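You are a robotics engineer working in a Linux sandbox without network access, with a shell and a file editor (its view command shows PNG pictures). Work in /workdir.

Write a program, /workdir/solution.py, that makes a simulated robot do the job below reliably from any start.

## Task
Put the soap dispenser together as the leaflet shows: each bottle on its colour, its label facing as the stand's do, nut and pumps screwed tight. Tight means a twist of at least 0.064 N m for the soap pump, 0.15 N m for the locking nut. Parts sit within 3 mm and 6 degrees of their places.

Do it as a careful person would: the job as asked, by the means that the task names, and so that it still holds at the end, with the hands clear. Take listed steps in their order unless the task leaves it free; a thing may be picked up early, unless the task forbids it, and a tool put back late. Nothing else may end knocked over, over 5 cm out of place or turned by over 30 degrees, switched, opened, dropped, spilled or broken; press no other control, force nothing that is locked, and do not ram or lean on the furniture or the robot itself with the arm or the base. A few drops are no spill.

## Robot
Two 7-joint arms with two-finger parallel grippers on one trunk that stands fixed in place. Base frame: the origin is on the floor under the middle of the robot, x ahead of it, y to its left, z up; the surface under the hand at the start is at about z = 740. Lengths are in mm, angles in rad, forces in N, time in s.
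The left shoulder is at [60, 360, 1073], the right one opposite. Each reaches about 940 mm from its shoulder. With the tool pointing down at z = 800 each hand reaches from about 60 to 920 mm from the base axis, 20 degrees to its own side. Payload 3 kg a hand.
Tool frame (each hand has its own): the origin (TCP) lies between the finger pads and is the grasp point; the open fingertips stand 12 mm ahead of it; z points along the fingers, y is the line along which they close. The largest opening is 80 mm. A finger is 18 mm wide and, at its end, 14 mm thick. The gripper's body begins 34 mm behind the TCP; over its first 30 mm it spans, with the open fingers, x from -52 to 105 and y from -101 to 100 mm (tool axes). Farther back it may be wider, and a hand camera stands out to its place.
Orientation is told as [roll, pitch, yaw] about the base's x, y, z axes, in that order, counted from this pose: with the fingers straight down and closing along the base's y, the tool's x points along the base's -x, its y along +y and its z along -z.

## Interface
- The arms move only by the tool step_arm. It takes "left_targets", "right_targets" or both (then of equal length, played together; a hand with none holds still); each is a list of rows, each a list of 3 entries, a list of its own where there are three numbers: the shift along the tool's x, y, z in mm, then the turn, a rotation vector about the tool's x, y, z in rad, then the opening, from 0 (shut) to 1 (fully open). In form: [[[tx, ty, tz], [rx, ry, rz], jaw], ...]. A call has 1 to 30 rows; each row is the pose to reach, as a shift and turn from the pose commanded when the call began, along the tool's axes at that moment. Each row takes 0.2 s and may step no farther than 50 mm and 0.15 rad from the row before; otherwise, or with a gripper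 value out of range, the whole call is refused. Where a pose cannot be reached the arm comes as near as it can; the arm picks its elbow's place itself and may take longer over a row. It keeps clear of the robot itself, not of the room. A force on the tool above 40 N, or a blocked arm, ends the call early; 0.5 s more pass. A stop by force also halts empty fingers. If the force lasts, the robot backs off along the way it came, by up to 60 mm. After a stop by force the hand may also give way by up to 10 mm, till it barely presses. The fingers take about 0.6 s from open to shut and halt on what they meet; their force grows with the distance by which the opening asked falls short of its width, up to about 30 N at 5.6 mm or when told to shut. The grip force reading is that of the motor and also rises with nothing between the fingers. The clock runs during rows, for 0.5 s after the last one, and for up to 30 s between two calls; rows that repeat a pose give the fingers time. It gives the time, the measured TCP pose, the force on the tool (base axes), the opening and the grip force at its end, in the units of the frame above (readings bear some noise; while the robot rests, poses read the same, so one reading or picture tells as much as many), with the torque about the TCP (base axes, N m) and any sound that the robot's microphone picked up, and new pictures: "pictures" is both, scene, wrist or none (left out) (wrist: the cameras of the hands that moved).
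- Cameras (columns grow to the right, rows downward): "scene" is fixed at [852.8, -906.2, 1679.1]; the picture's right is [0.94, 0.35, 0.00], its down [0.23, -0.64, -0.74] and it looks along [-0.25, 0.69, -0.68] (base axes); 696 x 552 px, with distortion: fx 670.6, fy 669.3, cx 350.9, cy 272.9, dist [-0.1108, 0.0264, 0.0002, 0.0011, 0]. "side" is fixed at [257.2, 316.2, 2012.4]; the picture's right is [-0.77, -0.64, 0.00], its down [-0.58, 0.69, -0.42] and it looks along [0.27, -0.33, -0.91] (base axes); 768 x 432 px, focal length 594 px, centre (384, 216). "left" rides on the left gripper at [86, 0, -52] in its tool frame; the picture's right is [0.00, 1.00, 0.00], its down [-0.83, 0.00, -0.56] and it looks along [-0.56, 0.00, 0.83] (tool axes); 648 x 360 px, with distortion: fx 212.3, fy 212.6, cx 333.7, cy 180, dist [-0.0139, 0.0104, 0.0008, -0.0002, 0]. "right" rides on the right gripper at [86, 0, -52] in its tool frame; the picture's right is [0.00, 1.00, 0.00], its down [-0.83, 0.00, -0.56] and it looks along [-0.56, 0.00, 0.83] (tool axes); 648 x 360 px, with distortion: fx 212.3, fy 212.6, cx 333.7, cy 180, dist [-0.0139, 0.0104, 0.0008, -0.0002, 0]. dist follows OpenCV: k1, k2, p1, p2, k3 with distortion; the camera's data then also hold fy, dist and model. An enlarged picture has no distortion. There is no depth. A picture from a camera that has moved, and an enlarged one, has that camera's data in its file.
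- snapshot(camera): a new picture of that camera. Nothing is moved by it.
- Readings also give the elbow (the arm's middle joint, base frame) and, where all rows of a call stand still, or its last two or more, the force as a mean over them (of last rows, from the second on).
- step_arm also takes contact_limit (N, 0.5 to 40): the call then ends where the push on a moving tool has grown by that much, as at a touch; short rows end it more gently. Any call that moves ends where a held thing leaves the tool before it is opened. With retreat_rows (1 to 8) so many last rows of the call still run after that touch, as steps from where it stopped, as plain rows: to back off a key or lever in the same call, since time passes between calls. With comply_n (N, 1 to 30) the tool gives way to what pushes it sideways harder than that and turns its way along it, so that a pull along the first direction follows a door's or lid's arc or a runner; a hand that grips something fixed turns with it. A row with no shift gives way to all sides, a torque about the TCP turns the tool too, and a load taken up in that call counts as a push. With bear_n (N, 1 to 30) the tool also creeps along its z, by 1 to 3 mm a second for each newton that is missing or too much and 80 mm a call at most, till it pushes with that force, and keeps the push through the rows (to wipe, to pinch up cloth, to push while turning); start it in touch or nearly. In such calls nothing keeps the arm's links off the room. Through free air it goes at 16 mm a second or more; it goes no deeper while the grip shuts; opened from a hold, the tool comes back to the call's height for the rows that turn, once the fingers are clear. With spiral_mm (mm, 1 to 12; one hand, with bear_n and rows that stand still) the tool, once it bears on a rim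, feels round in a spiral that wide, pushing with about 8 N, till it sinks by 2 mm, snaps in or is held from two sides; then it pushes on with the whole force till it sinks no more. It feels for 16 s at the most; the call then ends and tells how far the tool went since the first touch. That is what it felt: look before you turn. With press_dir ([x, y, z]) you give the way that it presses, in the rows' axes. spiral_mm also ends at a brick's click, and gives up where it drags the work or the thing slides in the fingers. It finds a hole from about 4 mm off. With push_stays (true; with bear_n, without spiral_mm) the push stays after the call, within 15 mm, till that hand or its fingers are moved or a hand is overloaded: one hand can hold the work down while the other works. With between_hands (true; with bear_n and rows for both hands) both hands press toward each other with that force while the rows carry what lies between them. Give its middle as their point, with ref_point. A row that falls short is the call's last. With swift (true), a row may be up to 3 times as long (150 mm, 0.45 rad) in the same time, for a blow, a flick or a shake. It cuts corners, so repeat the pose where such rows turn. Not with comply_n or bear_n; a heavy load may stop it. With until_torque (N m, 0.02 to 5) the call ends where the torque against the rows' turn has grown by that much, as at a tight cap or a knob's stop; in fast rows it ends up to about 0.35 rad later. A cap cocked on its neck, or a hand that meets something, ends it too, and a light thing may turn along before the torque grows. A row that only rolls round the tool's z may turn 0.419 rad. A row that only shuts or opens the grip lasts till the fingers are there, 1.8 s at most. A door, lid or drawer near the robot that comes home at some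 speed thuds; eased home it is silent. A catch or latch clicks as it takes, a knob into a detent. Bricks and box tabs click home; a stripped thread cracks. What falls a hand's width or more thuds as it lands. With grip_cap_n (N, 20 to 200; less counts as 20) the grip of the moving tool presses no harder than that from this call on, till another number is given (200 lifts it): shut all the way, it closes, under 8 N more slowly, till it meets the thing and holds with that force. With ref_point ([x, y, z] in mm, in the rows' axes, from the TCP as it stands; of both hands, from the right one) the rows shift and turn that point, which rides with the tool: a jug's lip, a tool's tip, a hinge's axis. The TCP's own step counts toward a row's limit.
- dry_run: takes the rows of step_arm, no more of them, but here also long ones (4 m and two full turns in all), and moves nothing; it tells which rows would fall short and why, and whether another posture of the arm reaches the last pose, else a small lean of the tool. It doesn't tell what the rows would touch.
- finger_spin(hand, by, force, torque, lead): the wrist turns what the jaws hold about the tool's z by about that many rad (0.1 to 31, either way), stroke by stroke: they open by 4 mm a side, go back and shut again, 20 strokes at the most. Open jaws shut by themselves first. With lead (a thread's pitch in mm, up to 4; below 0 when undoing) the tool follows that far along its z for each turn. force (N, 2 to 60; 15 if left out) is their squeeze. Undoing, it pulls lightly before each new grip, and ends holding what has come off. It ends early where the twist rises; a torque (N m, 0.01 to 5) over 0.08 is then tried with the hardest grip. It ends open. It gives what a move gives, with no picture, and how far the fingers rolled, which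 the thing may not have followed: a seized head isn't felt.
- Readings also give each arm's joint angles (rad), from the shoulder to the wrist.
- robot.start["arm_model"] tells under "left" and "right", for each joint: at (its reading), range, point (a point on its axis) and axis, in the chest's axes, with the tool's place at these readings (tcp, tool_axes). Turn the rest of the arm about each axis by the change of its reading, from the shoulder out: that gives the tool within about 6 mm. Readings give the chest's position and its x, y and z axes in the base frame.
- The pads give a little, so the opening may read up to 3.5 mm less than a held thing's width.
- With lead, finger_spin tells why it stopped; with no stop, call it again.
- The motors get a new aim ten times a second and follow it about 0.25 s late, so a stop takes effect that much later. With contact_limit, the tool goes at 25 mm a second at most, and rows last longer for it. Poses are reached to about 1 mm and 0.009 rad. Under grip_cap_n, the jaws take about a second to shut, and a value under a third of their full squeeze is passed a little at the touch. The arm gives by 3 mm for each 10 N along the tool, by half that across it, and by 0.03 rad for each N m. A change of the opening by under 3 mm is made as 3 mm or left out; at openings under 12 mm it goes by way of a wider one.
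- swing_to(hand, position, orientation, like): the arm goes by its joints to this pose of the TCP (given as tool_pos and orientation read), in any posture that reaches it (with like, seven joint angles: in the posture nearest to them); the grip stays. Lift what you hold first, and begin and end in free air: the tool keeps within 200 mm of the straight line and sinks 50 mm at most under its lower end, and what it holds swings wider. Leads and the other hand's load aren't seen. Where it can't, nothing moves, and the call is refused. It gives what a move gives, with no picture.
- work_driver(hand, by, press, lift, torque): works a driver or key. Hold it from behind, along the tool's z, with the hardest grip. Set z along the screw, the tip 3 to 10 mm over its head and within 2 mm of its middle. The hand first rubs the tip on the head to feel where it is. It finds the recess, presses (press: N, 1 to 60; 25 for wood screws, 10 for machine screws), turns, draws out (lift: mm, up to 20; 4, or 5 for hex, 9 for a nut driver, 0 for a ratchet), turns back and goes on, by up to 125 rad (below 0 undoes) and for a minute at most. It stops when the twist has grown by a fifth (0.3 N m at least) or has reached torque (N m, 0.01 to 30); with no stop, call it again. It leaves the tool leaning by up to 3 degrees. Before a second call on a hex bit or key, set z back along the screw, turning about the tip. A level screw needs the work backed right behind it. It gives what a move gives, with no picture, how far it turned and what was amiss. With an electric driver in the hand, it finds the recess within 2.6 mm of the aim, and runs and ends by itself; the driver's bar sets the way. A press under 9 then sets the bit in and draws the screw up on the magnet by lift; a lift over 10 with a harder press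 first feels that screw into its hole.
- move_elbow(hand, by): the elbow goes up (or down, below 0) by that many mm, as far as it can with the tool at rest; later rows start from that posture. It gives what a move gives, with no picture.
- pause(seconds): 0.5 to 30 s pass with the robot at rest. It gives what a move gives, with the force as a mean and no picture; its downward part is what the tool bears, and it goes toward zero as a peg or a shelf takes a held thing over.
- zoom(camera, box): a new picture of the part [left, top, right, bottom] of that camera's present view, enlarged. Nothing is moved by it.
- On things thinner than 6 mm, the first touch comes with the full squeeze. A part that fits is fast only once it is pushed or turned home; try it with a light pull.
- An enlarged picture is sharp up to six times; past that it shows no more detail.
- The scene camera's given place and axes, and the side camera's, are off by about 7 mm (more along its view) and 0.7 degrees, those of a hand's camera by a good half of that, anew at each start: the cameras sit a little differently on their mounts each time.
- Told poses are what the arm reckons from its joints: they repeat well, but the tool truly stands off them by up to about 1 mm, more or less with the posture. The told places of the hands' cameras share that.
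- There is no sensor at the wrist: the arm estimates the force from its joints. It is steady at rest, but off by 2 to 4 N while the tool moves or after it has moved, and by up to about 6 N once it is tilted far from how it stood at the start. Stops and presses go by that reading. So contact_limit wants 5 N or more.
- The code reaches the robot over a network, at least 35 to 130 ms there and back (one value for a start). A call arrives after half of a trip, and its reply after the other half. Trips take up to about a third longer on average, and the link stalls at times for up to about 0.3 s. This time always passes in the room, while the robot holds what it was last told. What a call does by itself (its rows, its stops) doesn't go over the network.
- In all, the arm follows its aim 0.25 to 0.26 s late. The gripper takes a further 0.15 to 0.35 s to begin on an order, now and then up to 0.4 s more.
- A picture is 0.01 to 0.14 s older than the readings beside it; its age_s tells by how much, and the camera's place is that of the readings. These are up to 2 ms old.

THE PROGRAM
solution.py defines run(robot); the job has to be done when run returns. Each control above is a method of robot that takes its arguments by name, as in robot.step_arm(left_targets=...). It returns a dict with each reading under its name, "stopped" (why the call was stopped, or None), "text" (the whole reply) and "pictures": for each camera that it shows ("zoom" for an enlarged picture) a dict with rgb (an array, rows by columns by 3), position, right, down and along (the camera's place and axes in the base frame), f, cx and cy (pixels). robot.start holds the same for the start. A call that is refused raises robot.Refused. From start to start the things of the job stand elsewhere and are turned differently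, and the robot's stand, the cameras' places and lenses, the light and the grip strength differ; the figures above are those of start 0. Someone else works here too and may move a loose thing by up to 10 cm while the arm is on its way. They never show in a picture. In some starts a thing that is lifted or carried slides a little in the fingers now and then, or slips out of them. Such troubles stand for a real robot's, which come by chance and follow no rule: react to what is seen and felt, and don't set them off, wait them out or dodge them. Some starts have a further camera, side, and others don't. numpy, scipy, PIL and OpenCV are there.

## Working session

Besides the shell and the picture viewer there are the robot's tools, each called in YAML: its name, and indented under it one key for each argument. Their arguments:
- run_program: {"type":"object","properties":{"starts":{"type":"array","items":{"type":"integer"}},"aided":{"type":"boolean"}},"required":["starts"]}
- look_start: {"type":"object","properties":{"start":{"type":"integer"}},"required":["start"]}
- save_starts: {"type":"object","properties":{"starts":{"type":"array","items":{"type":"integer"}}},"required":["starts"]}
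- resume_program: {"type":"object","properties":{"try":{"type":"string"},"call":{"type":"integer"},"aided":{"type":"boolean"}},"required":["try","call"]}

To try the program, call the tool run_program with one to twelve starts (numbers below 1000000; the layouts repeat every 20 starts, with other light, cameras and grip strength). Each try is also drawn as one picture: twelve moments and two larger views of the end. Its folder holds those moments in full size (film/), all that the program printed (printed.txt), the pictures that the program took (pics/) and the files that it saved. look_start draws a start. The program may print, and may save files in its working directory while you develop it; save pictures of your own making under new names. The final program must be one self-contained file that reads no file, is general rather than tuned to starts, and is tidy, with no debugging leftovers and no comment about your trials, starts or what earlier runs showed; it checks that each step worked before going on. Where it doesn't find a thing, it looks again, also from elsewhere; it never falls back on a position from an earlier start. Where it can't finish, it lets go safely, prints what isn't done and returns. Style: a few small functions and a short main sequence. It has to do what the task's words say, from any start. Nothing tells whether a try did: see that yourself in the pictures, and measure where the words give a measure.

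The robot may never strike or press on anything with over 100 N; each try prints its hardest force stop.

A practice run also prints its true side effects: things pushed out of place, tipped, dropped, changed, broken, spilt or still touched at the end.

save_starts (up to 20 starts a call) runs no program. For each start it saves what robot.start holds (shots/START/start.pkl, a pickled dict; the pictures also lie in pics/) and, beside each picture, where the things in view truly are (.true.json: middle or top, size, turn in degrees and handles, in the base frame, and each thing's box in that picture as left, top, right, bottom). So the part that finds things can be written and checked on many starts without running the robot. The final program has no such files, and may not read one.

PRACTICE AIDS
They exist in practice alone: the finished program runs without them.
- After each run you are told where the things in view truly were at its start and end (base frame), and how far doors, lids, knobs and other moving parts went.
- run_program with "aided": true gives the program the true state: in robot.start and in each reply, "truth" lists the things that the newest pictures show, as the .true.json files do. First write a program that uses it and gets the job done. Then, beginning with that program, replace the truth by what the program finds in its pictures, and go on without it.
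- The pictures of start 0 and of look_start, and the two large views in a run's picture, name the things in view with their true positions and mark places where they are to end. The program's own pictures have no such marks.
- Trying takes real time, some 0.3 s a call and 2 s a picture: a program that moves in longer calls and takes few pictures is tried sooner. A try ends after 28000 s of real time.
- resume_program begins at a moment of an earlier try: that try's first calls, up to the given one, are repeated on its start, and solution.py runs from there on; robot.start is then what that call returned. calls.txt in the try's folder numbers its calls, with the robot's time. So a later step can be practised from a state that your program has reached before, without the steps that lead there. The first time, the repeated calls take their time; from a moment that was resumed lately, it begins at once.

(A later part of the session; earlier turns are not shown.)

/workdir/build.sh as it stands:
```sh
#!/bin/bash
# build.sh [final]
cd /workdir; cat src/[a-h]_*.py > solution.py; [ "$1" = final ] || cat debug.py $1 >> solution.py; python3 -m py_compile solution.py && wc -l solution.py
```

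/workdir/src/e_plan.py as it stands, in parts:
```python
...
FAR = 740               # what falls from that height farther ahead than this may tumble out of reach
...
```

```bash
cd /workdir && for i in $(seq 57); do pgrep -f newlay.py >/dev/null || break; sleep 10; done; wc -l newlay.txt; grep "FAIL\|SWING\|SHORT\|clear way\|Traceback\|MISHAP" newlay.txt | cut -c1-260
```

```text
160 newlay.txt
20 [755, -40] ye:l42/8 bl:l42/8 gr:l42/0 gr:l42/0 gr:r42/0 ba:r52/0 nu:r24/2| pu:r30/0| SHORT(24) pu:r30/35| pu:r41/0 pu:r30/45|
22 [755, -40] ye:l42/0 bl:l42/8 gr:l42/20 SHORT(19) SHORT(16) SHORT(32) MISHAP(the hand met something on its way to the) SEARCH gr:r42/0 ba:r52/0 nu:r24/20| pu:r30/8| pu:r5/15 pu:r30/45| pu:r30/0|
58 [705, -40] ba:r52/0 ye:r42/0 bl:l42/0 gr:l42/35 gr:l42/0 ba:r52/0 nu:l24/46| pu:r30/0| pu:l5/1 pu:r30/45| pu:l30/15| SHORT(39)
103 [705, -40] pu:r13/1 ye:l42/0 bl:l42/16 bl:l42/0 gr:r42/0 ba:r52/0 nu:r24/3| pu:r30/15| pu:r30/47| pu:l30/45| SHORT(39)
105 [655, 60] ye:l42/0 bl:l42/25 bl:l42/0 SHORT(54) SHORT(46) SHORT(38) MISHAP(the hand met something on its way to the) SEARCH gr:l42/0 ba:l52/0 nu:l24/0| pu:r30/14| pu:r30/23| pu:r30/42|
122 [755, 110] nu:l24/20 ye:l42/0 bl:l42/0 gr:l42/35 gr:l42/0 ba:l52/0 nu:r24/0 SHORT(6)| pu:r30/46| pu:r30/20| pu:r30/8|
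151 [705, 10] ba:r52/0 nu:l24/19* ye:l42/0 bl:l42/36 bl:l42/0 gr:l42/0 ba:r52/0 MISHAP(the right arm refused: reach) MISHAP(the right arm refused: reach) MISHAP(the right arm refused: reach) MISHAP(the right arm refused: reach) SEARCH nu:r24/0| pu:r30/35| pu:r
```

```bash
cd /workdir && cp newlay.txt newlay_new.txt && cp src/e_plan.py /tmp/e_new.py && cp bak/src_051/e_plan.py src/e_plan.py && python3 newlay.py - 20 22 58 103 105 122 151 >/dev/null 2>&1; cp /tmp/e_new.py src/e_plan.py; grep -c "FAR" src/e_plan.py; grep "FAIL\|SWING\|SHORT\|clear way\|Traceback\|MISHAP" newlay.txt | cut -d' ' -f1 | tr '\n' ' '; ./build.sh final && cp solution.py bak/final_053.py && rm -rf bak/src_053 && cp -r src bak/src_053
```

```text
2
20 22 58 103 105 122 151 1703 solution.py
```

run_program:
  starts: [154,155,156,157,158,159,160,161,162,163]

```text
start 154: the program ran to its end; ended at 763 s after 554 calls; force stops 0; side effects: none; picture: runs/053_start154/film.png
truly, at the start (base frame, mm): yellow dispenser bottle middle [591.0, 304.0, 811.0], turned 89.0 degrees; blue dispenser bottle middle [555.0, 232.0, 811.0], turned -115.0 degrees; green dispenser bottle middle [765.0, 340.0, 811.0], turned 131.0 degrees; locking bar middle [561.0, 23.0, 758.0], turned 93.0 degrees; soap pump middle [754.0, -245.0, 754.0], turned 92.0 degrees; soap pump middle [642.0, -198.0, 764.0], turned 63.0 degrees; soap pump middle [735.0, -47.0, 762.0], turned 73.0 degrees; locking nut middle [481.0, -31.0, 759.0], turned 175.0 degrees; dispenser work board middle [625.0, 60.0, 784.0], turned -90.0 degrees; dispenser stand middle [655.0, 60.0, 813.0], turned -90.0 degrees; soap dispenser leaflet middle [899.0, 39.0, 873.0], turned -91.0 degrees
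truly, at the end (base frame, mm): yellow dispenser bottle middle [655.0, 122.0, 821.0], turned -92.0 degrees; blue dispenser bottle middle [654.0, 60.0, 821.0], turned -92.0 degrees; green dispenser bottle middle [654.0, -2.0, 821.0], turned -92.0 degrees; locking bar middle [655.0, 61.0, 857.0], turned 90.0 degrees; soap pump middle [651.0, 122.0, 850.0], turned -93.0 degrees; soap pump middle [651.0, 60.0, 850.0], turned -94.0 degrees; soap pump middle [651.0, -2.0, 850.0], turned -92.0 degrees; locking nut middle [654.0, -58.0, 873.0], turned 131.0 degrees
truly, parts that move: iron heat dial turns from 0 (shut) to 270 (open) degrees: 0 at the start, 0 to 0 on the way, 0 at the end
The dispenser is assembled.

start 155: the program ran to its end; ended at 689 s after 491 calls; force stops 0; side effects: none; picture: runs/053_start155/film.png
truly, at the start (base frame, mm): yellow dispenser bottle middle [721.0, 252.0, 811.0], turned -37.0 degrees; blue dispenser bottle middle [750.0, 147.0, 811.0], turned -108.0 degrees; green dispenser bottle middle [658.0, 387.0, 761.0], turned 82.0 degrees; locking bar middle [550.0, 31.0, 758.0], turned 101.0 degrees; soap pump middle [664.0, -332.0, 753.0], turned 76.0 degrees; soap pump middle [782.0, -273.0, 754.0], turned -17.0 degrees; soap pump middle [585.0, -258.0, 764.0], turned 86.0 degrees; locking nut middle [462.0, -269.0, 753.0], turned -79.0 degrees; dispenser work board middle [625.0, 10.0, 784.0], turned -90.0 degrees; dispenser stand middle [655.0, 10.0, 813.0], turned -90.0 degrees; soap dispenser leaflet middle [894.0, 87.0, 873.0], turned -88.0 degrees
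truly, at the end (base frame, mm): yellow dispenser bottle middle [655.0, 72.0, 821.0], turned -92.0 degrees; blue dispenser bottle middle [655.0, 10.0, 821.0], turned -92.0 degrees; green dispenser bottle middle [654.0, -52.0, 821.0], turned -92.0 degrees; locking bar middle [655.0, 11.0, 857.0], turned 90.0 degrees; soap pump middle [651.0, 72.0, 850.0], turned -93.0 degrees; soap pump middle [651.0, 10.0, 850.0], turned -87.0 degrees; soap pump middle [651.0, -52.0, 850.0], turned -92.0 degrees; locking nut middle [654.0, -108.0, 873.0], turned -61.0 degrees
The dispenser is assembled.

start 156: the program ran to its end; ended at 1049 s after 701 calls; force stops 0; side effects: none; picture: runs/053_start156/film.png
truly, at the start (base frame, mm): yellow dispenser bottle middle [488.0, 239.0, 761.0], turned -117.0 degrees; blue dispenser bottle middle [723.0, 257.0, 811.0], turned 68.0 degrees; green dispenser bottle middle [839.0, 282.0, 811.0], turned -171.0 degrees; locking bar middle [635.0, 10.0, 758.0], turned -90.0 degrees; soap pump middle [627.0, -268.0, 754.0], turned 13.0 degrees; soap pump middle [563.0, -127.0, 754.0], turned -103.0 degrees; soap pump middle [700.0, -323.0, 753.0], turned -115.0 degrees; locking nut middle [831.0, -110.0, 759.0], turned 17.0 degrees; dispenser stand middle [755.0, 10.0, 813.0], turned -90.0 degrees; dispenser work board middle [725.0, 10.0, 784.0], turned -90.0 degrees
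truly, at the end (base frame, mm): yellow dispenser bottle middle [755.0, 72.0, 821.0], turned -92.0 degrees; blue dispenser bottle middle [755.0, 10.0, 821.0], turned -92.0 degrees; green dispenser bottle middle [755.0, -52.0, 821.0], turned -92.0 degrees; locking bar middle [756.0, 11.0, 857.0], turned -90.0 degrees; soap pump middle [752.0, -52.0, 850.0], turned -92.0 degrees; soap pump middle [752.0, 72.0, 850.0], turned -85.0 degrees; soap pump middle [752.0, 10.0, 850.0], turned -93.0 degrees; locking nut middle [755.0, -108.0, 873.0], turned 39.0 degrees
The dispenser is assembled.

start 157: the program ran to its end; ended at 723 s after 506 calls; force stops 1, the hardest at 40 N; side effects: none; picture: runs/053_start157/film.png
truly, at the start (base frame, mm): yellow dispenser bottle middle [600.0, 237.0, 811.0], turned -75.0 degrees; blue dispenser bottle middle [514.0, 257.0, 811.0], turned -105.0 degrees; green dispenser bottle middle [732.0, -32.0, 811.0], turned 80.0 degrees; locking bar middle [566.0, 17.0, 758.0], turned 92.0 degrees; soap pump middle [524.0, -187.0, 762.0], turned -86.0 degrees; soap pump middle [748.0, -128.0, 767.0], turned 67.0 degrees; soap pump middle [692.0, -270.0, 764.0], turned -105.0 degrees; locking nut middle [479.0, -34.0, 759.0], turned -62.0 degrees; dispenser stand middle [655.0, 10.0, 813.0], turned -90.0 degrees; dispenser work board middle [625.0, 10.0, 784.0], turned -90.0 degrees
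truly, at the end (base frame, mm): yellow dispenser bottle middle [655.0, 72.0, 821.0], turned -92.0 degrees; blue dispenser bottle middle [655.0, 10.0, 821.0], turned -92.0 degrees; green dispenser bottle middle [655.0, -52.0, 821.0], turned -92.0 degrees; locking bar middle [654.0, 11.0, 857.0], turned 90.0 degrees; soap pump middle [651.0, 72.0, 850.0], turned -87.0 degrees; soap pump middle [651.0, -53.0, 850.0], turned -85.0 degrees; soap pump middle [651.0, 10.0, 850.0], turned -92.0 degrees; locking nut middle [655.0, -108.0, 873.0], turned -103.0 degrees
The dispenser is assembled.

start 158: the program ran to its end; ended at 718 s after 511 calls; force stops 0; side effects: none; picture: runs/053_start158/film.png
truly, at the start (base frame, mm): yellow dispenser bottle middle [609.0, 262.0, 811.0], turned 70.0 degrees; blue dispenser bottle middle [485.0, 235.0, 811.0], turned -143.0 degrees; green dispenser bottle middle [745.0, 201.0, 811.0], turned -121.0 degrees; locking bar middle [535.0, 60.0, 758.0], turned -90.0 degrees; soap pump middle [714.0, -190.0, 764.0], turned 73.0 degrees; soap pump middle [657.0, -183.0, 811.0], turned 38.0 degrees; soap pump middle [749.0, -140.0, 764.0], turned -137.0 degrees; locking nut middle [456.0, -48.0, 748.0], turned -109.0 degrees; dispenser work board middle [625.0, 60.0, 784.0], turned -90.0 degrees; dispenser stand middle [655.0, 60.0, 813.0], turned -90.0 degrees
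truly, at the end (base frame, mm): yellow dispenser bottle middle [655.0, 122.0, 821.0], turned -92.0 degrees; blue dispenser bottle middle [655.0, 60.0, 821.0], turned -92.0 degrees; green dispenser bottle middle [654.0, -2.0, 821.0], turned -92.0 degrees; locking bar middle [654.0, 61.0, 857.0], turned -90.0 degrees; soap pump middle [651.0, 60.0, 850.0], turned -88.0 degrees; soap pump middle [651.0, 122.0, 850.0], turned -91.0 degrees; soap pump middle [651.0, -2.0, 850.0], turned -89.0 degrees; locking nut middle [654.0, -58.0, 873.0], turned -145.0 degrees
truly, parts that move: iron heat dial turns from 0 (shut) to 270 (open) degrees: 0 at the start, 0 to 0 on the way, 0 at the end
The dispenser is assembled.

start 159: the program ran to its end; ended at 763 s after 534 calls; force stops 0; side effects: none; picture: runs/053_start159/film.png
truly, at the start (base frame, mm): yellow dispenser bottle middle [418.0, 240.0, 761.0], turned 79.0 degrees; blue dispenser bottle middle [553.0, 297.0, 811.0], turned -177.0 degrees; green dispenser bottle middle [671.0, 323.0, 811.0], turned 161.0 degrees; locking bar middle [585.0, 60.0, 758.0], turned -90.0 degrees; soap pump middle [505.0, -220.0, 755.0], turned -148.0 degrees; soap pump middle [689.0, -190.0, 765.0], turned 88.0 degrees; soap pump middle [768.0, 48.0, 764.0], turned 165.0 degrees; locking nut middle [648.0, -243.0, 752.0], turned -11.0 degrees; dispenser work board middle [675.0, 60.0, 784.0], turned -90.0 degrees; dispenser stand middle [705.0, 60.0, 813.0], turned -90.0 degrees
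truly, at the end (base frame, mm): yellow dispenser bottle middle [704.0, 122.0, 821.0], turned -92.0 degrees; blue dispenser bottle middle [704.0, 60.0, 821.0], turned -92.0 degrees; green dispenser bottle middle [704.0, -2.0, 821.0], turned -92.0 degrees; locking bar middle [705.0, 60.0, 857.0], turned -90.0 degrees; soap pump middle [701.0, 122.0, 850.0], turned -91.0 degrees; soap pump middle [701.0, -2.0, 850.0], turned -93.0 degrees; soap pump middle [701.0, 59.0, 850.0], turned -81.0 degrees; locking nut middle [704.0, -58.0, 873.0], turned 85.0 degrees
The dispenser is assembled.

start 160: the program ran to its end; ended at 775 s after 549 calls; force stops 0; side effects: none; picture: runs/053_start160/film.png
truly, at the start (base frame, mm): yellow dispenser bottle middle [670.0, 245.0, 811.0], turned 125.0 degrees; blue dispenser bottle middle [376.0, -123.0, 761.0], turned 19.0 degrees; green dispenser bottle middle [746.0, 110.0, 811.0], turned -130.0 degrees; locking bar middle [535.0, -40.0, 758.0], turned -90.0 degrees; soap pump middle [769.0, -301.0, 754.0], turned 60.0 degrees; soap pump middle [662.0, -229.0, 812.0], turned -143.0 degrees; soap pump middle [604.0, -302.0, 764.0], turned 58.0 degrees; locking nut middle [461.0, -271.0, 748.0], turned 126.0 degrees; dispenser stand middle [655.0, -40.0, 813.0], turned -90.0 degrees; dispenser work board middle [625.0, -40.0, 784.0], turned -90.0 degrees; soap dispenser leaflet middle [891.0, -16.0, 873.0], turned -91.0 degrees
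truly, at the end (base frame, mm): yellow dispenser bottle middle [655.0, 22.0, 821.0], turned -92.0 degrees; blue dispenser bottle middle [655.0, -40.0, 821.0], turned -92.0 degrees; green dispenser bottle middle [654.0, -102.0, 821.0], turned -92.0 degrees; locking bar middle [655.0, -39.0, 857.0], turned -90.0 degrees; soap pump middle [651.0, -102.0, 850.0], turned -89.0 degrees; soap pump middle [652.0, 21.0, 850.0], turned -85.0 degrees; soap pump middle [651.0, -40.0, 850.0], turned -86.0 degrees; locking nut middle [654.0, -158.0, 873.0], turned 142.0 degrees
The dispenser is assembled.

start 161: the program ran to its end; ended at 927 s after 664 calls; force stops 0; side effects: none; picture: runs/053_start161/film.png
truly, at the start (base frame, mm): yellow dispenser bottle middle [754.0, 143.0, 811.0], turned 128.0 degrees; blue dispenser bottle middle [696.0, 482.0, 761.0], turned -168.0 degrees; green dispenser bottle middle [875.0, 344.0, 763.0], turned -107.0 degrees; locking bar middle [535.0, 110.0, 758.0], turned -90.0 degrees; soap pump middle [762.0, -188.0, 764.0], turned -160.0 degrees; soap pump middle [617.0, -182.0, 764.0], turned -119.0 degrees; soap pump middle [400.0, -48.0, 753.0], turned 35.0 degrees; locking nut middle [482.0, -172.0, 759.0], turned -168.0 degrees; dispenser stand middle [655.0, 110.0, 813.0], turned -90.0 degrees; dispenser work board middle [625.0, 110.0, 784.0], turned -90.0 degrees; soap dispenser leaflet middle [895.0, 110.0, 873.0], turned -90.0 degrees
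truly, at the end (base frame, mm): yellow dispenser bottle middle [655.0, 172.0, 821.0], turned -92.0 degrees; blue dispenser bottle middle [655.0, 110.0, 821.0], turned -92.0 degrees; green dispenser bottle middle [655.0, 48.0, 821.0], turned -92.0 degrees; locking bar middle [655.0, 111.0, 857.0], turned -90.0 degrees; soap pump middle [651.0, 109.0, 850.0], turned -85.0 degrees; soap pump middle [651.0, 48.0, 850.0], turned -92.0 degrees; soap pump middle [651.0, 172.0, 850.0], turned -92.0 degrees; locking nut middle [654.0, -8.0, 873.0], turned -158.0 degrees
truly, parts that move: iron heat dial turns from 0 (shut) to 270 (open) degrees: 0 at the start, 0 to 0 on the way, 0 at the end
The dispenser is assembled.

start 162: the program ran to its end; ended at 983 s after 654 calls; force stops 0; side effects: none; picture: runs/053_start162/film.png
truly, at the start (base frame, mm): yellow dispenser bottle middle [647.0, 180.0, 811.0], turned 117.0 degrees; blue dispenser bottle middle [776.0, 494.0, 761.0], turned 11.0 degrees; green dispenser bottle middle [837.0, 266.0, 811.0], turned 103.0 degrees; locking bar middle [631.0, -21.0, 758.0], turned -92.0 degrees; soap pump middle [748.0, -182.0, 753.0], turned -1.0 degrees; soap pump middle [750.0, -46.0, 764.0], turned 77.0 degrees; soap pump middle [819.0, -207.0, 753.0], turned -93.0 degrees; locking nut middle [827.0, 103.0, 759.0], turned -127.0 degrees; dispenser stand middle [755.0, 110.0, 813.0], turned -90.0 degrees; dispenser work board middle [725.0, 110.0, 784.0], turned -90.0 degrees
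truly, at the end (base frame, mm): yellow dispenser bottle middle [755.0, 172.0, 821.0], turned -92.0 degrees; blue dispenser bottle middle [755.0, 110.0, 821.0], turned -92.0 degrees; green dispenser bottle middle [755.0, 48.0, 821.0], turned -92.0 degrees; locking bar middle [754.0, 110.0, 857.0], turned -90.0 degrees; soap pump middle [751.0, 48.0, 850.0], turned -89.0 degrees; soap pump middle [751.0, 172.0, 850.0], turned -92.0 degrees; soap pump middle [751.0, 110.0, 850.0], turned -92.0 degrees; locking nut middle [755.0, -8.0, 873.0], turned 4.0 degrees
The dispenser is assembled.

start 163: the program ran to its end; ended at 878 s after 586 calls; force stops 0; side effects: none; picture: runs/053_start163/film.png
truly, at the start (base frame, mm): yellow dispenser bottle middle [588.0, 155.0, 811.0], turned -14.0 degrees; blue dispenser bottle middle [479.0, 165.0, 811.0], turned 177.0 degrees; green dispenser bottle middle [754.0, 146.0, 811.0], turned -66.0 degrees; locking bar middle [535.0, -90.0, 758.0], turned -90.0 degrees; soap pump middle [463.0, -233.0, 755.0], turned -179.0 degrees; soap pump middle [571.0, -381.0, 755.0], turned -9.0 degrees; soap pump middle [723.0, -1.0, 764.0], turned 132.0 degrees; locking nut middle [490.0, -338.0, 759.0], turned -5.0 degrees; dispenser work board middle [625.0, -90.0, 784.0], turned -90.0 degrees; dispenser stand middle [655.0, -90.0, 813.0], turned -90.0 degrees; soap dispenser leaflet middle [895.0, -90.0, 873.0], turned -90.0 degrees
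truly, at the end (base frame, mm): yellow dispenser bottle middle [655.0, -28.0, 821.0], turned -92.0 degrees; blue dispenser bottle middle [655.0, -90.0, 821.0], turned -92.0 degrees; green dispenser bottle middle [655.0, -152.0, 821.0], turned -92.0 degrees; locking bar middle [656.0, -90.0, 857.0], turned -90.0 degrees; soap pump middle [651.0, -152.0, 850.0], turned -94.0 degrees; soap pump middle [652.0, -29.0, 850.0], turned -84.0 degrees; soap pump middle [652.0, -91.0, 850.0], turned -81.0 degrees; locking nut middle [655.0, -208.0, 873.0], turned -53.0 degrees
The dispenser is assembled.
```

```bash
cd /workdir && cmp solution.py bak/final_053.py && wc -l solution.py && ls -d *053* tries/*053* runs/*053* 2>/dev/null | head -20; cat cl.py | head -40
```

```text
1703 solution.py
runs/053_start154
runs/053_start155
runs/053_start156
runs/053_start157
runs/053_start158
runs/053_start159
runs/053_start160
runs/053_start161
runs/053_start162
runs/053_start163
import sys
o='';last=-99
for l in open(f'/workdir/runs/{sys.argv[1]}/calls.txt'):
    w=l.split()
    if int(w[0])%25==0: o+=f' [{w[0]}@{float(w[1]):.0f}]'
    o+={'swing_to':'S','zoom':'.','step_arm':'-','finger_spin':'F'}.get(w[3],'?')
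    if len(w)>4: o+='('+' '.join(w[4:])+')'
print(o)
```

```bash
cd /workdir && for s in 154 155 156 157 158 159 160 161 162 163; do echo "== $s"; python3 cl.py 053_start$s | cut -c1-1100; cat runs/053_start$s/printed.txt | head -5; done; ls runs/053_start156
```

```text
== 154
SS.S......S......S...... [25@15]S......S..SS......S...... [50@32]S......S......S..SSS..S.. [75@72]S..S..SS..-SSSS.-.----SSS [100@114]S..S..S..S..S..-SSSS.-.-- [125@148]----S.-.-----.-.-SSS.-.-- [150@185]----S..-..-----.-..S.-S.- [175@215].------S..-..-----.-..S.- [200@244]S.-.------SS..-..-----.-. [225@272].S.-S.-.------S..-..----- [250@302].-..-SSS.-.------S..-..-- [275@331]---.-..-S.-.------------- [300@382]-----------F-F----.-..-S. [325@447]-.------S.-.-----.-.-S.-. [350@481]------S..-..-----.-..-S.- [375@510].------------------------ [400@550].-..-S.-.------S.-.-----. [425@582]-.-S.-.------S..-..-----. [450@615]-..-S.-.----------------- [475@658]---------.-..-SSS.-.----- [500@688]-SSS..-..-----.-..-SS.-.- [525@717]------------------------. [550@759]-..SS
The dispenser is assembled.
== 155
SS.S......S......S...... [25@15]S......S..SSS......S..... [50@28].S......S......S..SSS..S. [75@68].S..S..SS..-S.-.------S.. [100@104]-..-----.-..S.-S.-.------ [125@132]S..-..-----.-..S.-S.-.--- [150@162]---S.-.-----.-.-S.-.----- [175@200]-S..-..-----.-..S.-S.-.-- [200@232]----S..-..--..----.-..-S. [225@273]-.------S..-..--..----.-. [250@302].-S.-.------------------- [275@379]---F-F----.-..-SSS.-.---- [300@434]--S..-..-----.-..-SS.-.-- [325@466]-----------------------.- [350@503]..-S.-.------S..-..-----. [375@538]-..-S.-.----------------- [400@576]----.-..-S.-.------S.-.-- [425@606]---.-.-S.-.------S..-..-- [450@639]---.-..-S.-.------------- [475@675]-----------.-..SS
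The dispenser is assembled.
== 156
SS.S......S......S...... [25@15]S......S..SSS......S..... [50@31].S......S......S..-S.-.-- [75@78]----S.-.-----.-.-S.-.---- [100@113]--S---SSS..S..S..S..SS..- [125@153]SSS.-.------S..-..-----.- [150@188]..S.-SSS.-.------S..-..-- [175@225]---.-..S.-S.-.------S.-.- [200@258]----.-.-S.-.---------S..S [225@284]..S..S..SS..-S.-.-------- [250@321]-S..S..S..S..SS..-S.-.--- [275@360]---S.-.-----.-.-SS.-.---- [300@394]--S..-..-----.-..S.-S.-.- [325@427]-----S..-..-----.-..-SSSS [350@457].-.----------SSSS..S..S.. [375@491]S..S..-SSSS.-.---------SS [400@532]SS..S..S..S..S..-SSSS.-.- [425@567]-----S..-..-----.-..-S.-. [450@590]---------------------F-F- [475@706]F-F----.-..-SSSS.-.------ [500@753]S..-..-----.-..-S.-.----- [525@784]-------------------.-..-S [550@826]SS.-.------S.-.-----.-.-S [575@863]SSS.-.------S..-..-----.- [600@901]..-S.-.------------------ [625@944]--------.-..-SSS.-.------ [650@980]S..-..-----.-..-S.-.----- [675@1009]---------------------.-.. [700@1046]SS
The dispenser is assembled.
== 157
SS.S......S......S...... [25@14]S......S..SSS......S..... [50@27].S......S......S..-S.-.-- [75@72]----S.-.-----.-.-S.-.---- [100@107]--S.-.-----.-.-SS.-.----- [125@143]-S..-..-----.-..S.-SSS.-. [150@174]------S..-..-----.-..S.-S [175@202].-.------S..-..-----.-..S [200@234].-S.-.------S..-..-----.- [225@264]..-S.-.------S..-..-----. [250@292]-..-S.-.----------------- [275@359]------F-F----.-..-SSS.-.- [300@422]-----SS..-..-----.-..-S.- [325@452].------------------------ [350@499]--.-..-SSS.-.------S.-.-- [375@533]---.-.-SSS.-.------S..-.. [400@568]-----.-..-SS.-.---------- [425@608]---------------.-..-SSS.- [450@644].------S..-..-----.-..-S. [475@678]-.----------------------- [500@718]-.-..SS
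The dispenser is assembled.
== 158
SS.S......S......S...... [25@16]S......S..SS......S...... [50@32]S......S......S..-SSS.-.- [75@78]-----S..-..-----.-..S.-SS [100@115]S.-.------S..-..-----.-.. [125@144]S.-SSS.-.------S..-..---- [150@177]-.-..S.-S.-.------S..-..- [175@206]----.-..-SSS.-.------S..- [200@236]..-----.-..-S.-.--------- [225@281]-----------------F-F----. [250@360]-..-S.---S..S..S..S..SS.. [275@384]-S.-.------SSS..-..-----. [300@420]-..-SS.-.---------------- [325@467]------------.-..-S.-.---- [350@493]--S.-.-----.-.-S.-.------ [375@531]S..-..-----.-..-S.-.----- [400@557]-------------------.-..-S [425@594].-.------S.-.-----.-.-S.- [450@627].------SSS..-..-----.-..- [475@660]SS.-.-------------------- [500@707]------.-..SS
The dispenser is assembled.
== 159
SS.S......S......S...... [25@16]S......S..SSSS......S.... [50@31]..S......S......S..-SSSS. [75@80]-.------S.-.-----.-.-SSSS [100@119]S.-.------S..-..-----.-.. [125@150]SS.-SSS.-.------S..-..--- [150@186]--.-..S.-S.-.------S..-.. [175@212]-----.-..S.-S.-.------S.. [200@243]-..-----.-..-SSS.-.------ [225@279]S..-..-----.-..-S.-.----- [250@310]------------------F-F---- [275@394].-..-SSSS.-.------S.-.--- [300@430]--.-.---SSS..S..S..S..S.. [325@460]-S.-.------S..-..-----.-. [350@492].-SSSS.-.---------------- [375@547]------------.-..-SSS.-.-- [400@577]----S..-..-----.-..-S.-.- [425@606]---------------------.-.. [450@646]-S.-.------S.-.-----.-.-S [475@681].-.------S..-..-----.-..- [500@714]S.-.--------------------- [525@754]----.-..SS
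The dispenser is assembled.
== 160
SS.S......S......S...... [25@15]S......S..SSS......S..... [50@30].S......S......S..-SSS.-. [75@76]------S---S..S..S..S..S.. [100@105]-S.-.------S..-..--..---- [125@142].-..S.-S.-.------S.-.---- [150@179]-.-.-S.-.------S..-..---- [175@208]-.-..S.-S.-.------S..-..- [200@239]----.-..S.-SSS.-.------S. [225@270].-..-----.-..-S.-.------S [250@300]..-..-----.-..-S.-.------ [275@338]-----------------F-F----. [300@426]-..-S.---S..S..S..S..SS.. [325@452]-S.-.------S..-..--..---- [350@498].-..-S.-.---------------- [375@538]-------.-..-S.-.------S.- [400@569].-----.-.-S.-.------S..-. [425@600].-----.-..-S.-.---------- [450@636]-------------.-..-S.-.--- [475@672]---S.-.-----.-.-S.-.----- [500@707]-S..-..-----.-..-S.-.---- [525@737]--------------------.-..S
The dispenser is assembled.
== 161
SS.S......S......S...... [25@14]S......S..SSS......S..... [50@26].S......S......S..SSSS..S [75@70]..S..S..SS..SS..S..S..S.. [100@100]SS..-SSS.-.---------SS..S [125@145]..S..-S.-.------S..-..--- [150@181]--.-..S.-S.-.------S.-.-- [175@215]---.-.-S.-.---------S..S. [200@246].S..S..S..-S.-.------S.-. [225@286]-----.-.-S.-.------S..-.. [250@316]-----.-..S.-S.-.------S.- [275@353].-----.-.-S.-.------S.-.- [300@390]----.-.-SSS.-.------S..-. [325@421].-----.-..S.-SSS.-.------ [350@455]S..-..-----.-..-S.-.----- [375@480]-S..-..-----.-..-S.-.---- [400@509]------------------F-F---- [425@594].-..-S.-.------S..-..---- [450@626]-.-..-S.-.--------------- [475@668]---------.-..-SSS.-.----- [500@697]-S.-.-----.-.-S.-.------S [525@735]..-..-----.-..-SS.-.----- [550@769]----------------------.-. [575@807].-S.-.------S.-.-----.-.- [600@842]SS.-.------SSS..-..-----. [625@874]-..-S.-.----------------- [650@914]---------.-..SS
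The dispenser is assembled.
== 162
SS.S.S......S......S.... [25@17]..S......S..SSSS......S.. [50@35]....S......S......S..-SSS [75@84]S.-.------S.-.-----.-.-SS [100@125]S.-.------S.-.-----.-.-SS [125@162]S.-.------S..-..-----.-.. [150@193]S.-S.-.------S.-.-----.-. [175@229]-S.-.------S---S..S..S..S [200@259]..SS..-S.-.------SS.-.--- [225@304]--.-.-S.-.------S..-..--- [250@337]--.-..S.S..S..S..S..SS..- [275@364]S.-.------S..-..--..----. [300@402]-..S.-S.-.------S..-..--- [325@439]--.-..S.-S.-.------S..-.. [350@466]-----.-..-S.-.------S..-. [375@497].-----.-..-S.-.---------- [400@552]-----------F-F----.-..-S. [425@629]-.------S..-..-----.-..-S [450@662].-.---------------------- [475@707]---.-..-SSS.-.------S.-.- [500@745]----.-.---SSSS..S..S..S.. [525@774]S..-S.-.------S..-..----- [550@812].-..-S.-.---------------- [575@860]----------.-..-SSS.-.---- [600@891]--S..-..--..----.-..-SSSS [625@932].-.--------------------.- [650@976]..SS
The dispenser is assembled.
== 163
SS.S......S......S...... [25@17]S......S..SSS......S..... [50@32].S......S......S..-S.-.-- [75@79]----S..-..-----.-..S.-S.- [100@108].------S..-..-----.-..S.- [125@142]SSS.-.------S..-..-----.- [150@171]..S.-SSS.-.------S..-..-- [175@204]..----.-..-S.-.---------S [200@243]..S..S..S..S..-S.-.------ [225@284]S.-.-----.-.-S.-.------SS [250@318].-.-----.-.---SSS..S..S.. [275@352]S..S..-S.-.------S..-..-- [300@389]..----.-..-SSS.-.-------- [325@442]---------------F-F----.-. [350@519].-S.-.------S..-..-----.- [375@553]..-SS.-.----------------- [400@602]-----------.-..-SSSS.-.-- [425@635]----S.-.-----.-.-S.-.---- [450@668]--SSS..-..-----.-..-S.-.- [475@700]---------------------.-.. [500@748]-S.-.------S.-.-----.-.-S [525@785]SS.-.------S..-..-----.-. [550@822].-S.-.------------------- [575@868]-------.-..S
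The dispenser is assembled.
calls.txt
film
film.png
pics
printed.txt
solution.py
```

run_program:
  starts: [164,165,166,167,168,169,170,171,172,173]

```text
start 164: the program ran to its end; ended at 751 s after 531 calls; force stops 0; side effects: none; picture: runs/054_start164/film.png
truly, at the start (base frame, mm): yellow dispenser bottle middle [659.0, 220.0, 811.0], turned 171.0 degrees; blue dispenser bottle middle [657.0, 152.0, 811.0], turned -110.0 degrees; green dispenser bottle middle [748.0, 226.0, 811.0], turned -83.0 degrees; locking bar middle [535.0, -40.0, 758.0], turned -90.0 degrees; soap pump middle [482.0, -263.0, 764.0], turned 99.0 degrees; soap pump middle [696.0, -211.0, 764.0], turned 89.0 degrees; soap pump middle [725.0, -323.0, 754.0], turned 39.0 degrees; locking nut middle [642.0, -323.0, 759.0], turned -112.0 degrees; dispenser work board middle [625.0, -40.0, 784.0], turned -90.0 degrees; dispenser stand middle [655.0, -40.0, 813.0], turned -90.0 degrees
truly, at the end (base frame, mm): yellow dispenser bottle middle [655.0, 22.0, 821.0], turned -92.0 degrees; blue dispenser bottle middle [655.0, -40.0, 821.0], turned -92.0 degrees; green dispenser bottle middle [654.0, -102.0, 821.0], turned -92.0 degrees; locking bar middle [654.0, -40.0, 857.0], turned -90.0 degrees; soap pump middle [651.0, 22.0, 850.0], turned -92.0 degrees; soap pump middle [651.0, -102.0, 850.0], turned -94.0 degrees; soap pump middle [651.0, -40.0, 850.0], turned -94.0 degrees; locking nut middle [654.0, -158.0, 873.0], turned -96.0 degrees
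truly, parts that move: iron heat dial turns from 0 (shut) to 270 (open) degrees: 0 at the start, 0 to 0 on the way, 0 at the end
The dispenser is assembled.

start 165: the program ran to its end; ended at 686 s after 503 calls; force stops 0; side effects: none; picture: runs/054_start165/film.png
truly, at the start (base frame, mm): yellow dispenser bottle middle [670.0, 379.0, 761.0], turned 103.0 degrees; blue dispenser bottle middle [521.0, 288.0, 811.0], turned 83.0 degrees; green dispenser bottle middle [651.0, 294.0, 811.0], turned -17.0 degrees; locking bar middle [513.0, -20.0, 758.0], turned -70.0 degrees; soap pump middle [617.0, -266.0, 764.0], turned -112.0 degrees; soap pump middle [493.0, -247.0, 764.0], turned 157.0 degrees; soap pump middle [787.0, -284.0, 753.0], turned -47.0 degrees; locking nut middle [460.0, -187.0, 748.0], turned -168.0 degrees; dispenser work board middle [625.0, 10.0, 784.0], turned -90.0 degrees; dispenser stand middle [655.0, 10.0, 813.0], turned -90.0 degrees; soap dispenser leaflet middle [903.0, -13.0, 873.0], turned -90.0 degrees
truly, at the end (base frame, mm): yellow dispenser bottle middle [654.0, 71.0, 821.0], turned -92.0 degrees; blue dispenser bottle middle [654.0, 9.0, 821.0], turned -92.0 degrees; green dispenser bottle middle [654.0, -53.0, 821.0], turned -92.0 degrees; locking bar middle [654.0, 10.0, 857.0], turned -90.0 degrees; soap pump middle [650.0, -52.0, 850.0], turned -94.0 degrees; soap pump middle [651.0, 72.0, 850.0], turned -94.0 degrees; soap pump middle [651.0, 9.0, 850.0], turned -85.0 degrees; locking nut middle [654.0, -109.0, 873.0], turned 161.0 degrees
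The dispenser is assembled.

start 166: the program ran to its end; ended at 825 s after 530 calls; force stops 0; side effects: none; picture: runs/054_start166/film.png
truly, at the start (base frame, mm): yellow dispenser bottle middle [486.0, 229.0, 811.0], turned -170.0 degrees; blue dispenser bottle middle [382.0, 57.0, 761.0], turned 66.0 degrees; green dispenser bottle middle [753.0, 211.0, 811.0], turned -145.0 degrees; locking bar middle [535.0, 10.0, 758.0], turned -90.0 degrees; soap pump middle [724.0, -148.0, 764.0], turned 108.0 degrees; soap pump middle [575.0, -227.0, 812.0], turned -157.0 degrees; soap pump middle [464.0, -258.0, 764.0], turned 127.0 degrees; locking nut middle [464.0, -96.0, 754.0], turned -171.0 degrees; dispenser stand middle [655.0, 10.0, 813.0], turned -90.0 degrees; dispenser work board middle [625.0, 10.0, 784.0], turned -90.0 degrees; soap dispenser leaflet middle [895.0, 10.0, 873.0], turned -90.0 degrees
truly, at the end (base frame, mm): yellow dispenser bottle middle [655.0, 72.0, 821.0], turned -92.0 degrees; blue dispenser bottle middle [655.0, 10.0, 821.0], turned -92.0 degrees; green dispenser bottle middle [655.0, -52.0, 821.0], turned -92.0 degrees; locking bar middle [655.0, 10.0, 857.0], turned -90.0 degrees; soap pump middle [651.0, -52.0, 850.0], turned -91.0 degrees; soap pump middle [651.0, 10.0, 850.0], turned -93.0 degrees; soap pump middle [651.0, 72.0, 850.0], turned -90.0 degrees; locking nut middle [655.0, -108.0, 873.0], turned 112.0 degrees
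truly, parts that move: iron heat dial turns from 0 (shut) to 270 (open) degrees: 0 at the start, 0 to 0 on the way, 0 at the end
The dispenser is assembled.

start 167: the program ran to its end; ended at 890 s after 571 calls; force stops 0; side effects: none; picture: runs/054_start167/film.png
truly, at the start (base frame, mm): yellow dispenser bottle middle [638.0, 361.0, 811.0], turned 51.0 degrees; blue dispenser bottle middle [815.0, 396.0, 811.0], turned -38.0 degrees; green dispenser bottle middle [526.0, 337.0, 811.0], turned 47.0 degrees; locking bar middle [585.0, 110.0, 758.0], turned -90.0 degrees; soap pump middle [772.0, -81.0, 812.0], turned 166.0 degrees; soap pump middle [489.0, 3.0, 752.0], turned 157.0 degrees; soap pump middle [747.0, -171.0, 764.0], turned -103.0 degrees; locking nut middle [790.0, 13.0, 759.0], turned -172.0 degrees; dispenser work board middle [675.0, 110.0, 784.0], turned -90.0 degrees; dispenser stand middle [705.0, 110.0, 813.0], turned -90.0 degrees
truly, at the end (base frame, mm): yellow dispenser bottle middle [705.0, 172.0, 821.0], turned -92.0 degrees; blue dispenser bottle middle [705.0, 110.0, 821.0], turned -92.0 degrees; green dispenser bottle middle [704.0, 48.0, 821.0], turned -92.0 degrees; locking bar middle [705.0, 110.0, 857.0], turned -90.0 degrees; soap pump middle [701.0, 171.0, 850.0], turned -87.0 degrees; soap pump middle [701.0, 110.0, 850.0], turned -93.0 degrees; soap pump middle [701.0, 48.0, 850.0], turned -91.0 degrees; locking nut middle [704.0, -8.0, 873.0], turned 161.0 degrees
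truly, parts that move: iron heat dial turns from 0 (shut) to 270 (open) degrees: 0 at the start, 0 to 0 on the way, 0 at the end
The dispenser is assembled.

start 168: the program ran to its end; ended at 762 s after 552 calls; force stops 0; side effects: none; picture: runs/054_start168/film.png
truly, at the start (base frame, mm): yellow dispenser bottle middle [561.0, 248.0, 811.0], turned -1.0 degrees; blue dispenser bottle middle [671.0, 241.0, 811.0], turned 94.0 degrees; green dispenser bottle middle [521.0, 180.0, 811.0], turned 112.0 degrees; locking bar middle [506.0, -82.0, 758.0], turned 116.0 degrees; soap pump middle [812.0, -142.0, 754.0], turned 57.0 degrees; soap pump middle [581.0, -328.0, 764.0], turned 110.0 degrees; soap pump middle [629.0, -238.0, 812.0], turned 11.0 degrees; locking nut middle [788.0, -283.0, 748.0], turned 49.0 degrees; dispenser stand middle [655.0, -40.0, 813.0], turned -90.0 degrees; dispenser work board middle [625.0, -40.0, 784.0], turned -90.0 degrees; soap dispenser leaflet middle [899.0, 71.0, 873.0], turned -91.0 degrees
truly, at the end (base frame, mm): yellow dispenser bottle middle [655.0, 22.0, 821.0], turned -92.0 degrees; blue dispenser bottle middle [655.0, -40.0, 821.0], turned -92.0 degrees; green dispenser bottle middle [654.0, -102.0, 821.0], turned -92.0 degrees; locking bar middle [654.0, -39.0, 857.0], turned 90.0 degrees; soap pump middle [651.0, -102.0, 850.0], turned -94.0 degrees; soap pump middle [651.0, -40.0, 850.0], turned -92.0 degrees; soap pump middle [651.0, 22.0, 850.0], turned -92.0 degrees; locking nut middle [654.0, -158.0, 873.0], turned 20.0 degrees
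truly, parts that move: iron heat dial turns from 0 (shut) to 270 (open) degrees: 0 at the start, 0 to 0 on the way, 0 at the end
The dispenser is assembled.

start 169: the program ran to its end; ended at 852 s after 582 calls; force stops 0; side effects: none; picture: runs/054_start169/film.png
truly, at the start (base frame, mm): yellow dispenser bottle middle [388.0, 152.0, 761.0], turned 104.0 degrees; blue dispenser bottle middle [670.0, 309.0, 811.0], turned 50.0 degrees; green dispenser bottle middle [697.0, 239.0, 811.0], turned -30.0 degrees; locking bar middle [535.0, 60.0, 758.0], turned -90.0 degrees; soap pump middle [657.0, -334.0, 753.0], turned -105.0 degrees; soap pump middle [569.0, -330.0, 753.0], turned -112.0 degrees; soap pump middle [780.0, 121.0, 756.0], turned 7.0 degrees; locking nut middle [464.0, -166.0, 752.0], turned -84.0 degrees; dispenser work board middle [625.0, 60.0, 784.0], turned -90.0 degrees; dispenser stand middle [655.0, 60.0, 813.0], turned -90.0 degrees; soap dispenser leaflet middle [895.0, 60.0, 873.0], turned -90.0 degrees
truly, at the end (base frame, mm): yellow dispenser bottle middle [655.0, 122.0, 821.0], turned -92.0 degrees; blue dispenser bottle middle [655.0, 60.0, 821.0], turned -92.0 degrees; green dispenser bottle middle [654.0, -2.0, 821.0], turned -92.0 degrees; locking bar middle [656.0, 61.0, 857.0], turned -90.0 degrees; soap pump middle [651.0, 60.0, 850.0], turned -94.0 degrees; soap pump middle [651.0, 121.0, 850.0], turned -81.0 degrees; soap pump middle [651.0, -2.0, 850.0], turned -91.0 degrees; locking nut middle [654.0, -58.0, 873.0], turned -21.0 degrees
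truly, parts that move: iron heat dial turns from 0 (shut) to 270 (open) degrees: 0 at the start, 0 to 0 on the way, 0 at the end
The dispenser is assembled.

start 170: the program ran to its end; ended at 728 s after 508 calls; force stops 0; side effects: none; picture: runs/054_start170/film.png
truly, at the start (base frame, mm): yellow dispenser bottle middle [506.0, 333.0, 811.0], turned -121.0 degrees; blue dispenser bottle middle [661.0, 337.0, 811.0], turned -161.0 degrees; green dispenser bottle middle [737.0, 321.0, 811.0], turned -154.0 degrees; locking bar middle [513.0, 106.0, 758.0], turned 75.0 degrees; soap pump middle [764.0, -231.0, 756.0], turned 94.0 degrees; soap pump middle [612.0, -215.0, 764.0], turned -110.0 degrees; soap pump middle [695.0, -197.0, 764.0], turned 77.0 degrees; locking nut middle [464.0, -140.0, 754.0], turned 136.0 degrees; dispenser stand middle [655.0, 60.0, 813.0], turned -90.0 degrees; dispenser work board middle [625.0, 60.0, 784.0], turned -90.0 degrees
truly, at the end (base frame, mm): yellow dispenser bottle middle [655.0, 122.0, 821.0], turned -92.0 degrees; blue dispenser bottle middle [655.0, 60.0, 821.0], turned -92.0 degrees; green dispenser bottle middle [655.0, -2.0, 821.0], turned -92.0 degrees; locking bar middle [655.0, 61.0, 857.0], turned 90.0 degrees; soap pump middle [651.0, -2.0, 850.0], turned -90.0 degrees; soap pump middle [651.0, 122.0, 850.0], turned -90.0 degrees; soap pump middle [651.0, 60.0, 850.0], turned -92.0 degrees; locking nut middle [655.0, -58.0, 873.0], turned 161.0 degrees
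The dispenser is assembled.

start 171: the program ran to its end; ended at 823 s after 570 calls; force stops 0; side effects: none; picture: runs/054_start171/film.png
truly, at the start (base frame, mm): yellow dispenser bottle middle [592.0, 375.0, 811.0], turned -6.0 degrees; blue dispenser bottle middle [750.0, 497.0, 761.0], turned 139.0 degrees; green dispenser bottle middle [751.0, 237.0, 811.0], turned -96.0 degrees; locking bar middle [505.0, 136.0, 758.0], turned -113.0 degrees; soap pump middle [484.0, -29.0, 764.0], turned 44.0 degrees; soap pump middle [753.0, 59.0, 764.0], turned 163.0 degrees; soap pump middle [757.0, -80.0, 774.0], turned -4.0 degrees; locking nut middle [665.0, -149.0, 759.0], turned -154.0 degrees; dispenser work board middle [625.0, 110.0, 784.0], turned -90.0 degrees; soap dispenser leaflet middle [904.0, 45.0, 873.0], turned -90.0 degrees; dispenser stand middle [655.0, 110.0, 813.0], turned -90.0 degrees
truly, at the end (base frame, mm): yellow dispenser bottle middle [655.0, 171.0, 821.0], turned -92.0 degrees; blue dispenser bottle middle [655.0, 109.0, 821.0], turned -92.0 degrees; green dispenser bottle middle [654.0, 47.0, 821.0], turned -92.0 degrees; locking bar middle [655.0, 109.0, 857.0], turned -90.0 degrees; soap pump middle [651.0, 171.0, 850.0], turned -94.0 degrees; soap pump middle [651.0, 109.0, 850.0], turned -93.0 degrees; soap pump middle [651.0, 47.0, 850.0], turned -92.0 degrees; locking nut middle [654.0, -9.0, 873.0], turned -179.0 degrees
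truly, parts that move: iron heat dial turns from 0 (shut) to 270 (open) degrees: 0 at the start, 0 to 0 on the way, 0 at the end
The dispenser is assembled.

start 172: the program ran to its end; ended at 775 s after 527 calls; force stops 0; side effects: none; picture: runs/054_start172/film.png
truly, at the start (base frame, mm): yellow dispenser bottle middle [534.0, 193.0, 811.0], turned -152.0 degrees; blue dispenser bottle middle [810.0, 17.0, 811.0], turned 99.0 degrees; green dispenser bottle middle [680.0, 235.0, 811.0], turned -169.0 degrees; locking bar middle [585.0, -40.0, 758.0], turned -90.0 degrees; soap pump middle [534.0, -292.0, 764.0], turned 173.0 degrees; soap pump middle [710.0, -228.0, 766.0], turned 104.0 degrees; soap pump middle [637.0, -317.0, 764.0], turned -118.0 degrees; locking nut middle [703.0, -303.0, 759.0], turned -149.0 degrees; dispenser stand middle [705.0, -40.0, 813.0], turned -90.0 degrees; dispenser work board middle [675.0, -40.0, 784.0], turned -90.0 degrees
truly, at the end (base frame, mm): yellow dispenser bottle middle [705.0, 21.0, 821.0], turned -92.0 degrees; blue dispenser bottle middle [705.0, -41.0, 821.0], turned -91.0 degrees; green dispenser bottle middle [705.0, -103.0, 821.0], turned -92.0 degrees; locking bar middle [706.0, -40.0, 857.0], turned -90.0 degrees; soap pump middle [702.0, 21.0, 850.0], turned -91.0 degrees; soap pump middle [702.0, -103.0, 850.0], turned -84.0 degrees; soap pump middle [701.0, -41.0, 850.0], turned -89.0 degrees; locking nut middle [705.0, -159.0, 873.0], turned -132.0 degrees
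The dispenser is assembled.

start 173: the program ran to its end; ended at 669 s after 481 calls; force stops 0; side effects: none; picture: runs/054_start173/film.png
truly, at the start (base frame, mm): yellow dispenser bottle middle [555.0, 425.0, 761.0], turned 65.0 degrees; blue dispenser bottle middle [521.0, 274.0, 811.0], turned 163.0 degrees; green dispenser bottle middle [753.0, 300.0, 811.0], turned 16.0 degrees; locking bar middle [535.0, 60.0, 758.0], turned -90.0 degrees; soap pump middle [874.0, -282.0, 753.0], turned -60.0 degrees; soap pump middle [459.0, 56.0, 752.0], turned -168.0 degrees; soap pump middle [515.0, -271.0, 753.0], turned 68.0 degrees; locking nut middle [459.0, -54.0, 748.0], turned -95.0 degrees; dispenser work board middle [625.0, 60.0, 784.0], turned -90.0 degrees; dispenser stand middle [655.0, 60.0, 813.0], turned -90.0 degrees; soap dispenser leaflet middle [895.0, 60.0, 873.0], turned -90.0 degrees
truly, at the end (base frame, mm): yellow dispenser bottle middle [655.0, 122.0, 821.0], turned -92.0 degrees; blue dispenser bottle middle [655.0, 60.0, 821.0], turned -92.0 degrees; green dispenser bottle middle [654.0, -2.0, 821.0], turned -92.0 degrees; locking bar middle [655.0, 60.0, 857.0], turned -90.0 degrees; soap pump middle [651.0, 60.0, 850.0], turned -94.0 degrees; soap pump middle [651.0, -2.0, 850.0], turned -92.0 degrees; soap pump middle [651.0, 122.0, 850.0], turned -94.0 degrees; locking nut middle [654.0, -58.0, 873.0], turned -110.0 degrees
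truly, parts that move: iron heat dial turns from 0 (shut) to 270 (open) degrees: 0 at the start, 0 to 0 on the way, 0 at the end
The dispenser is assembled.
```

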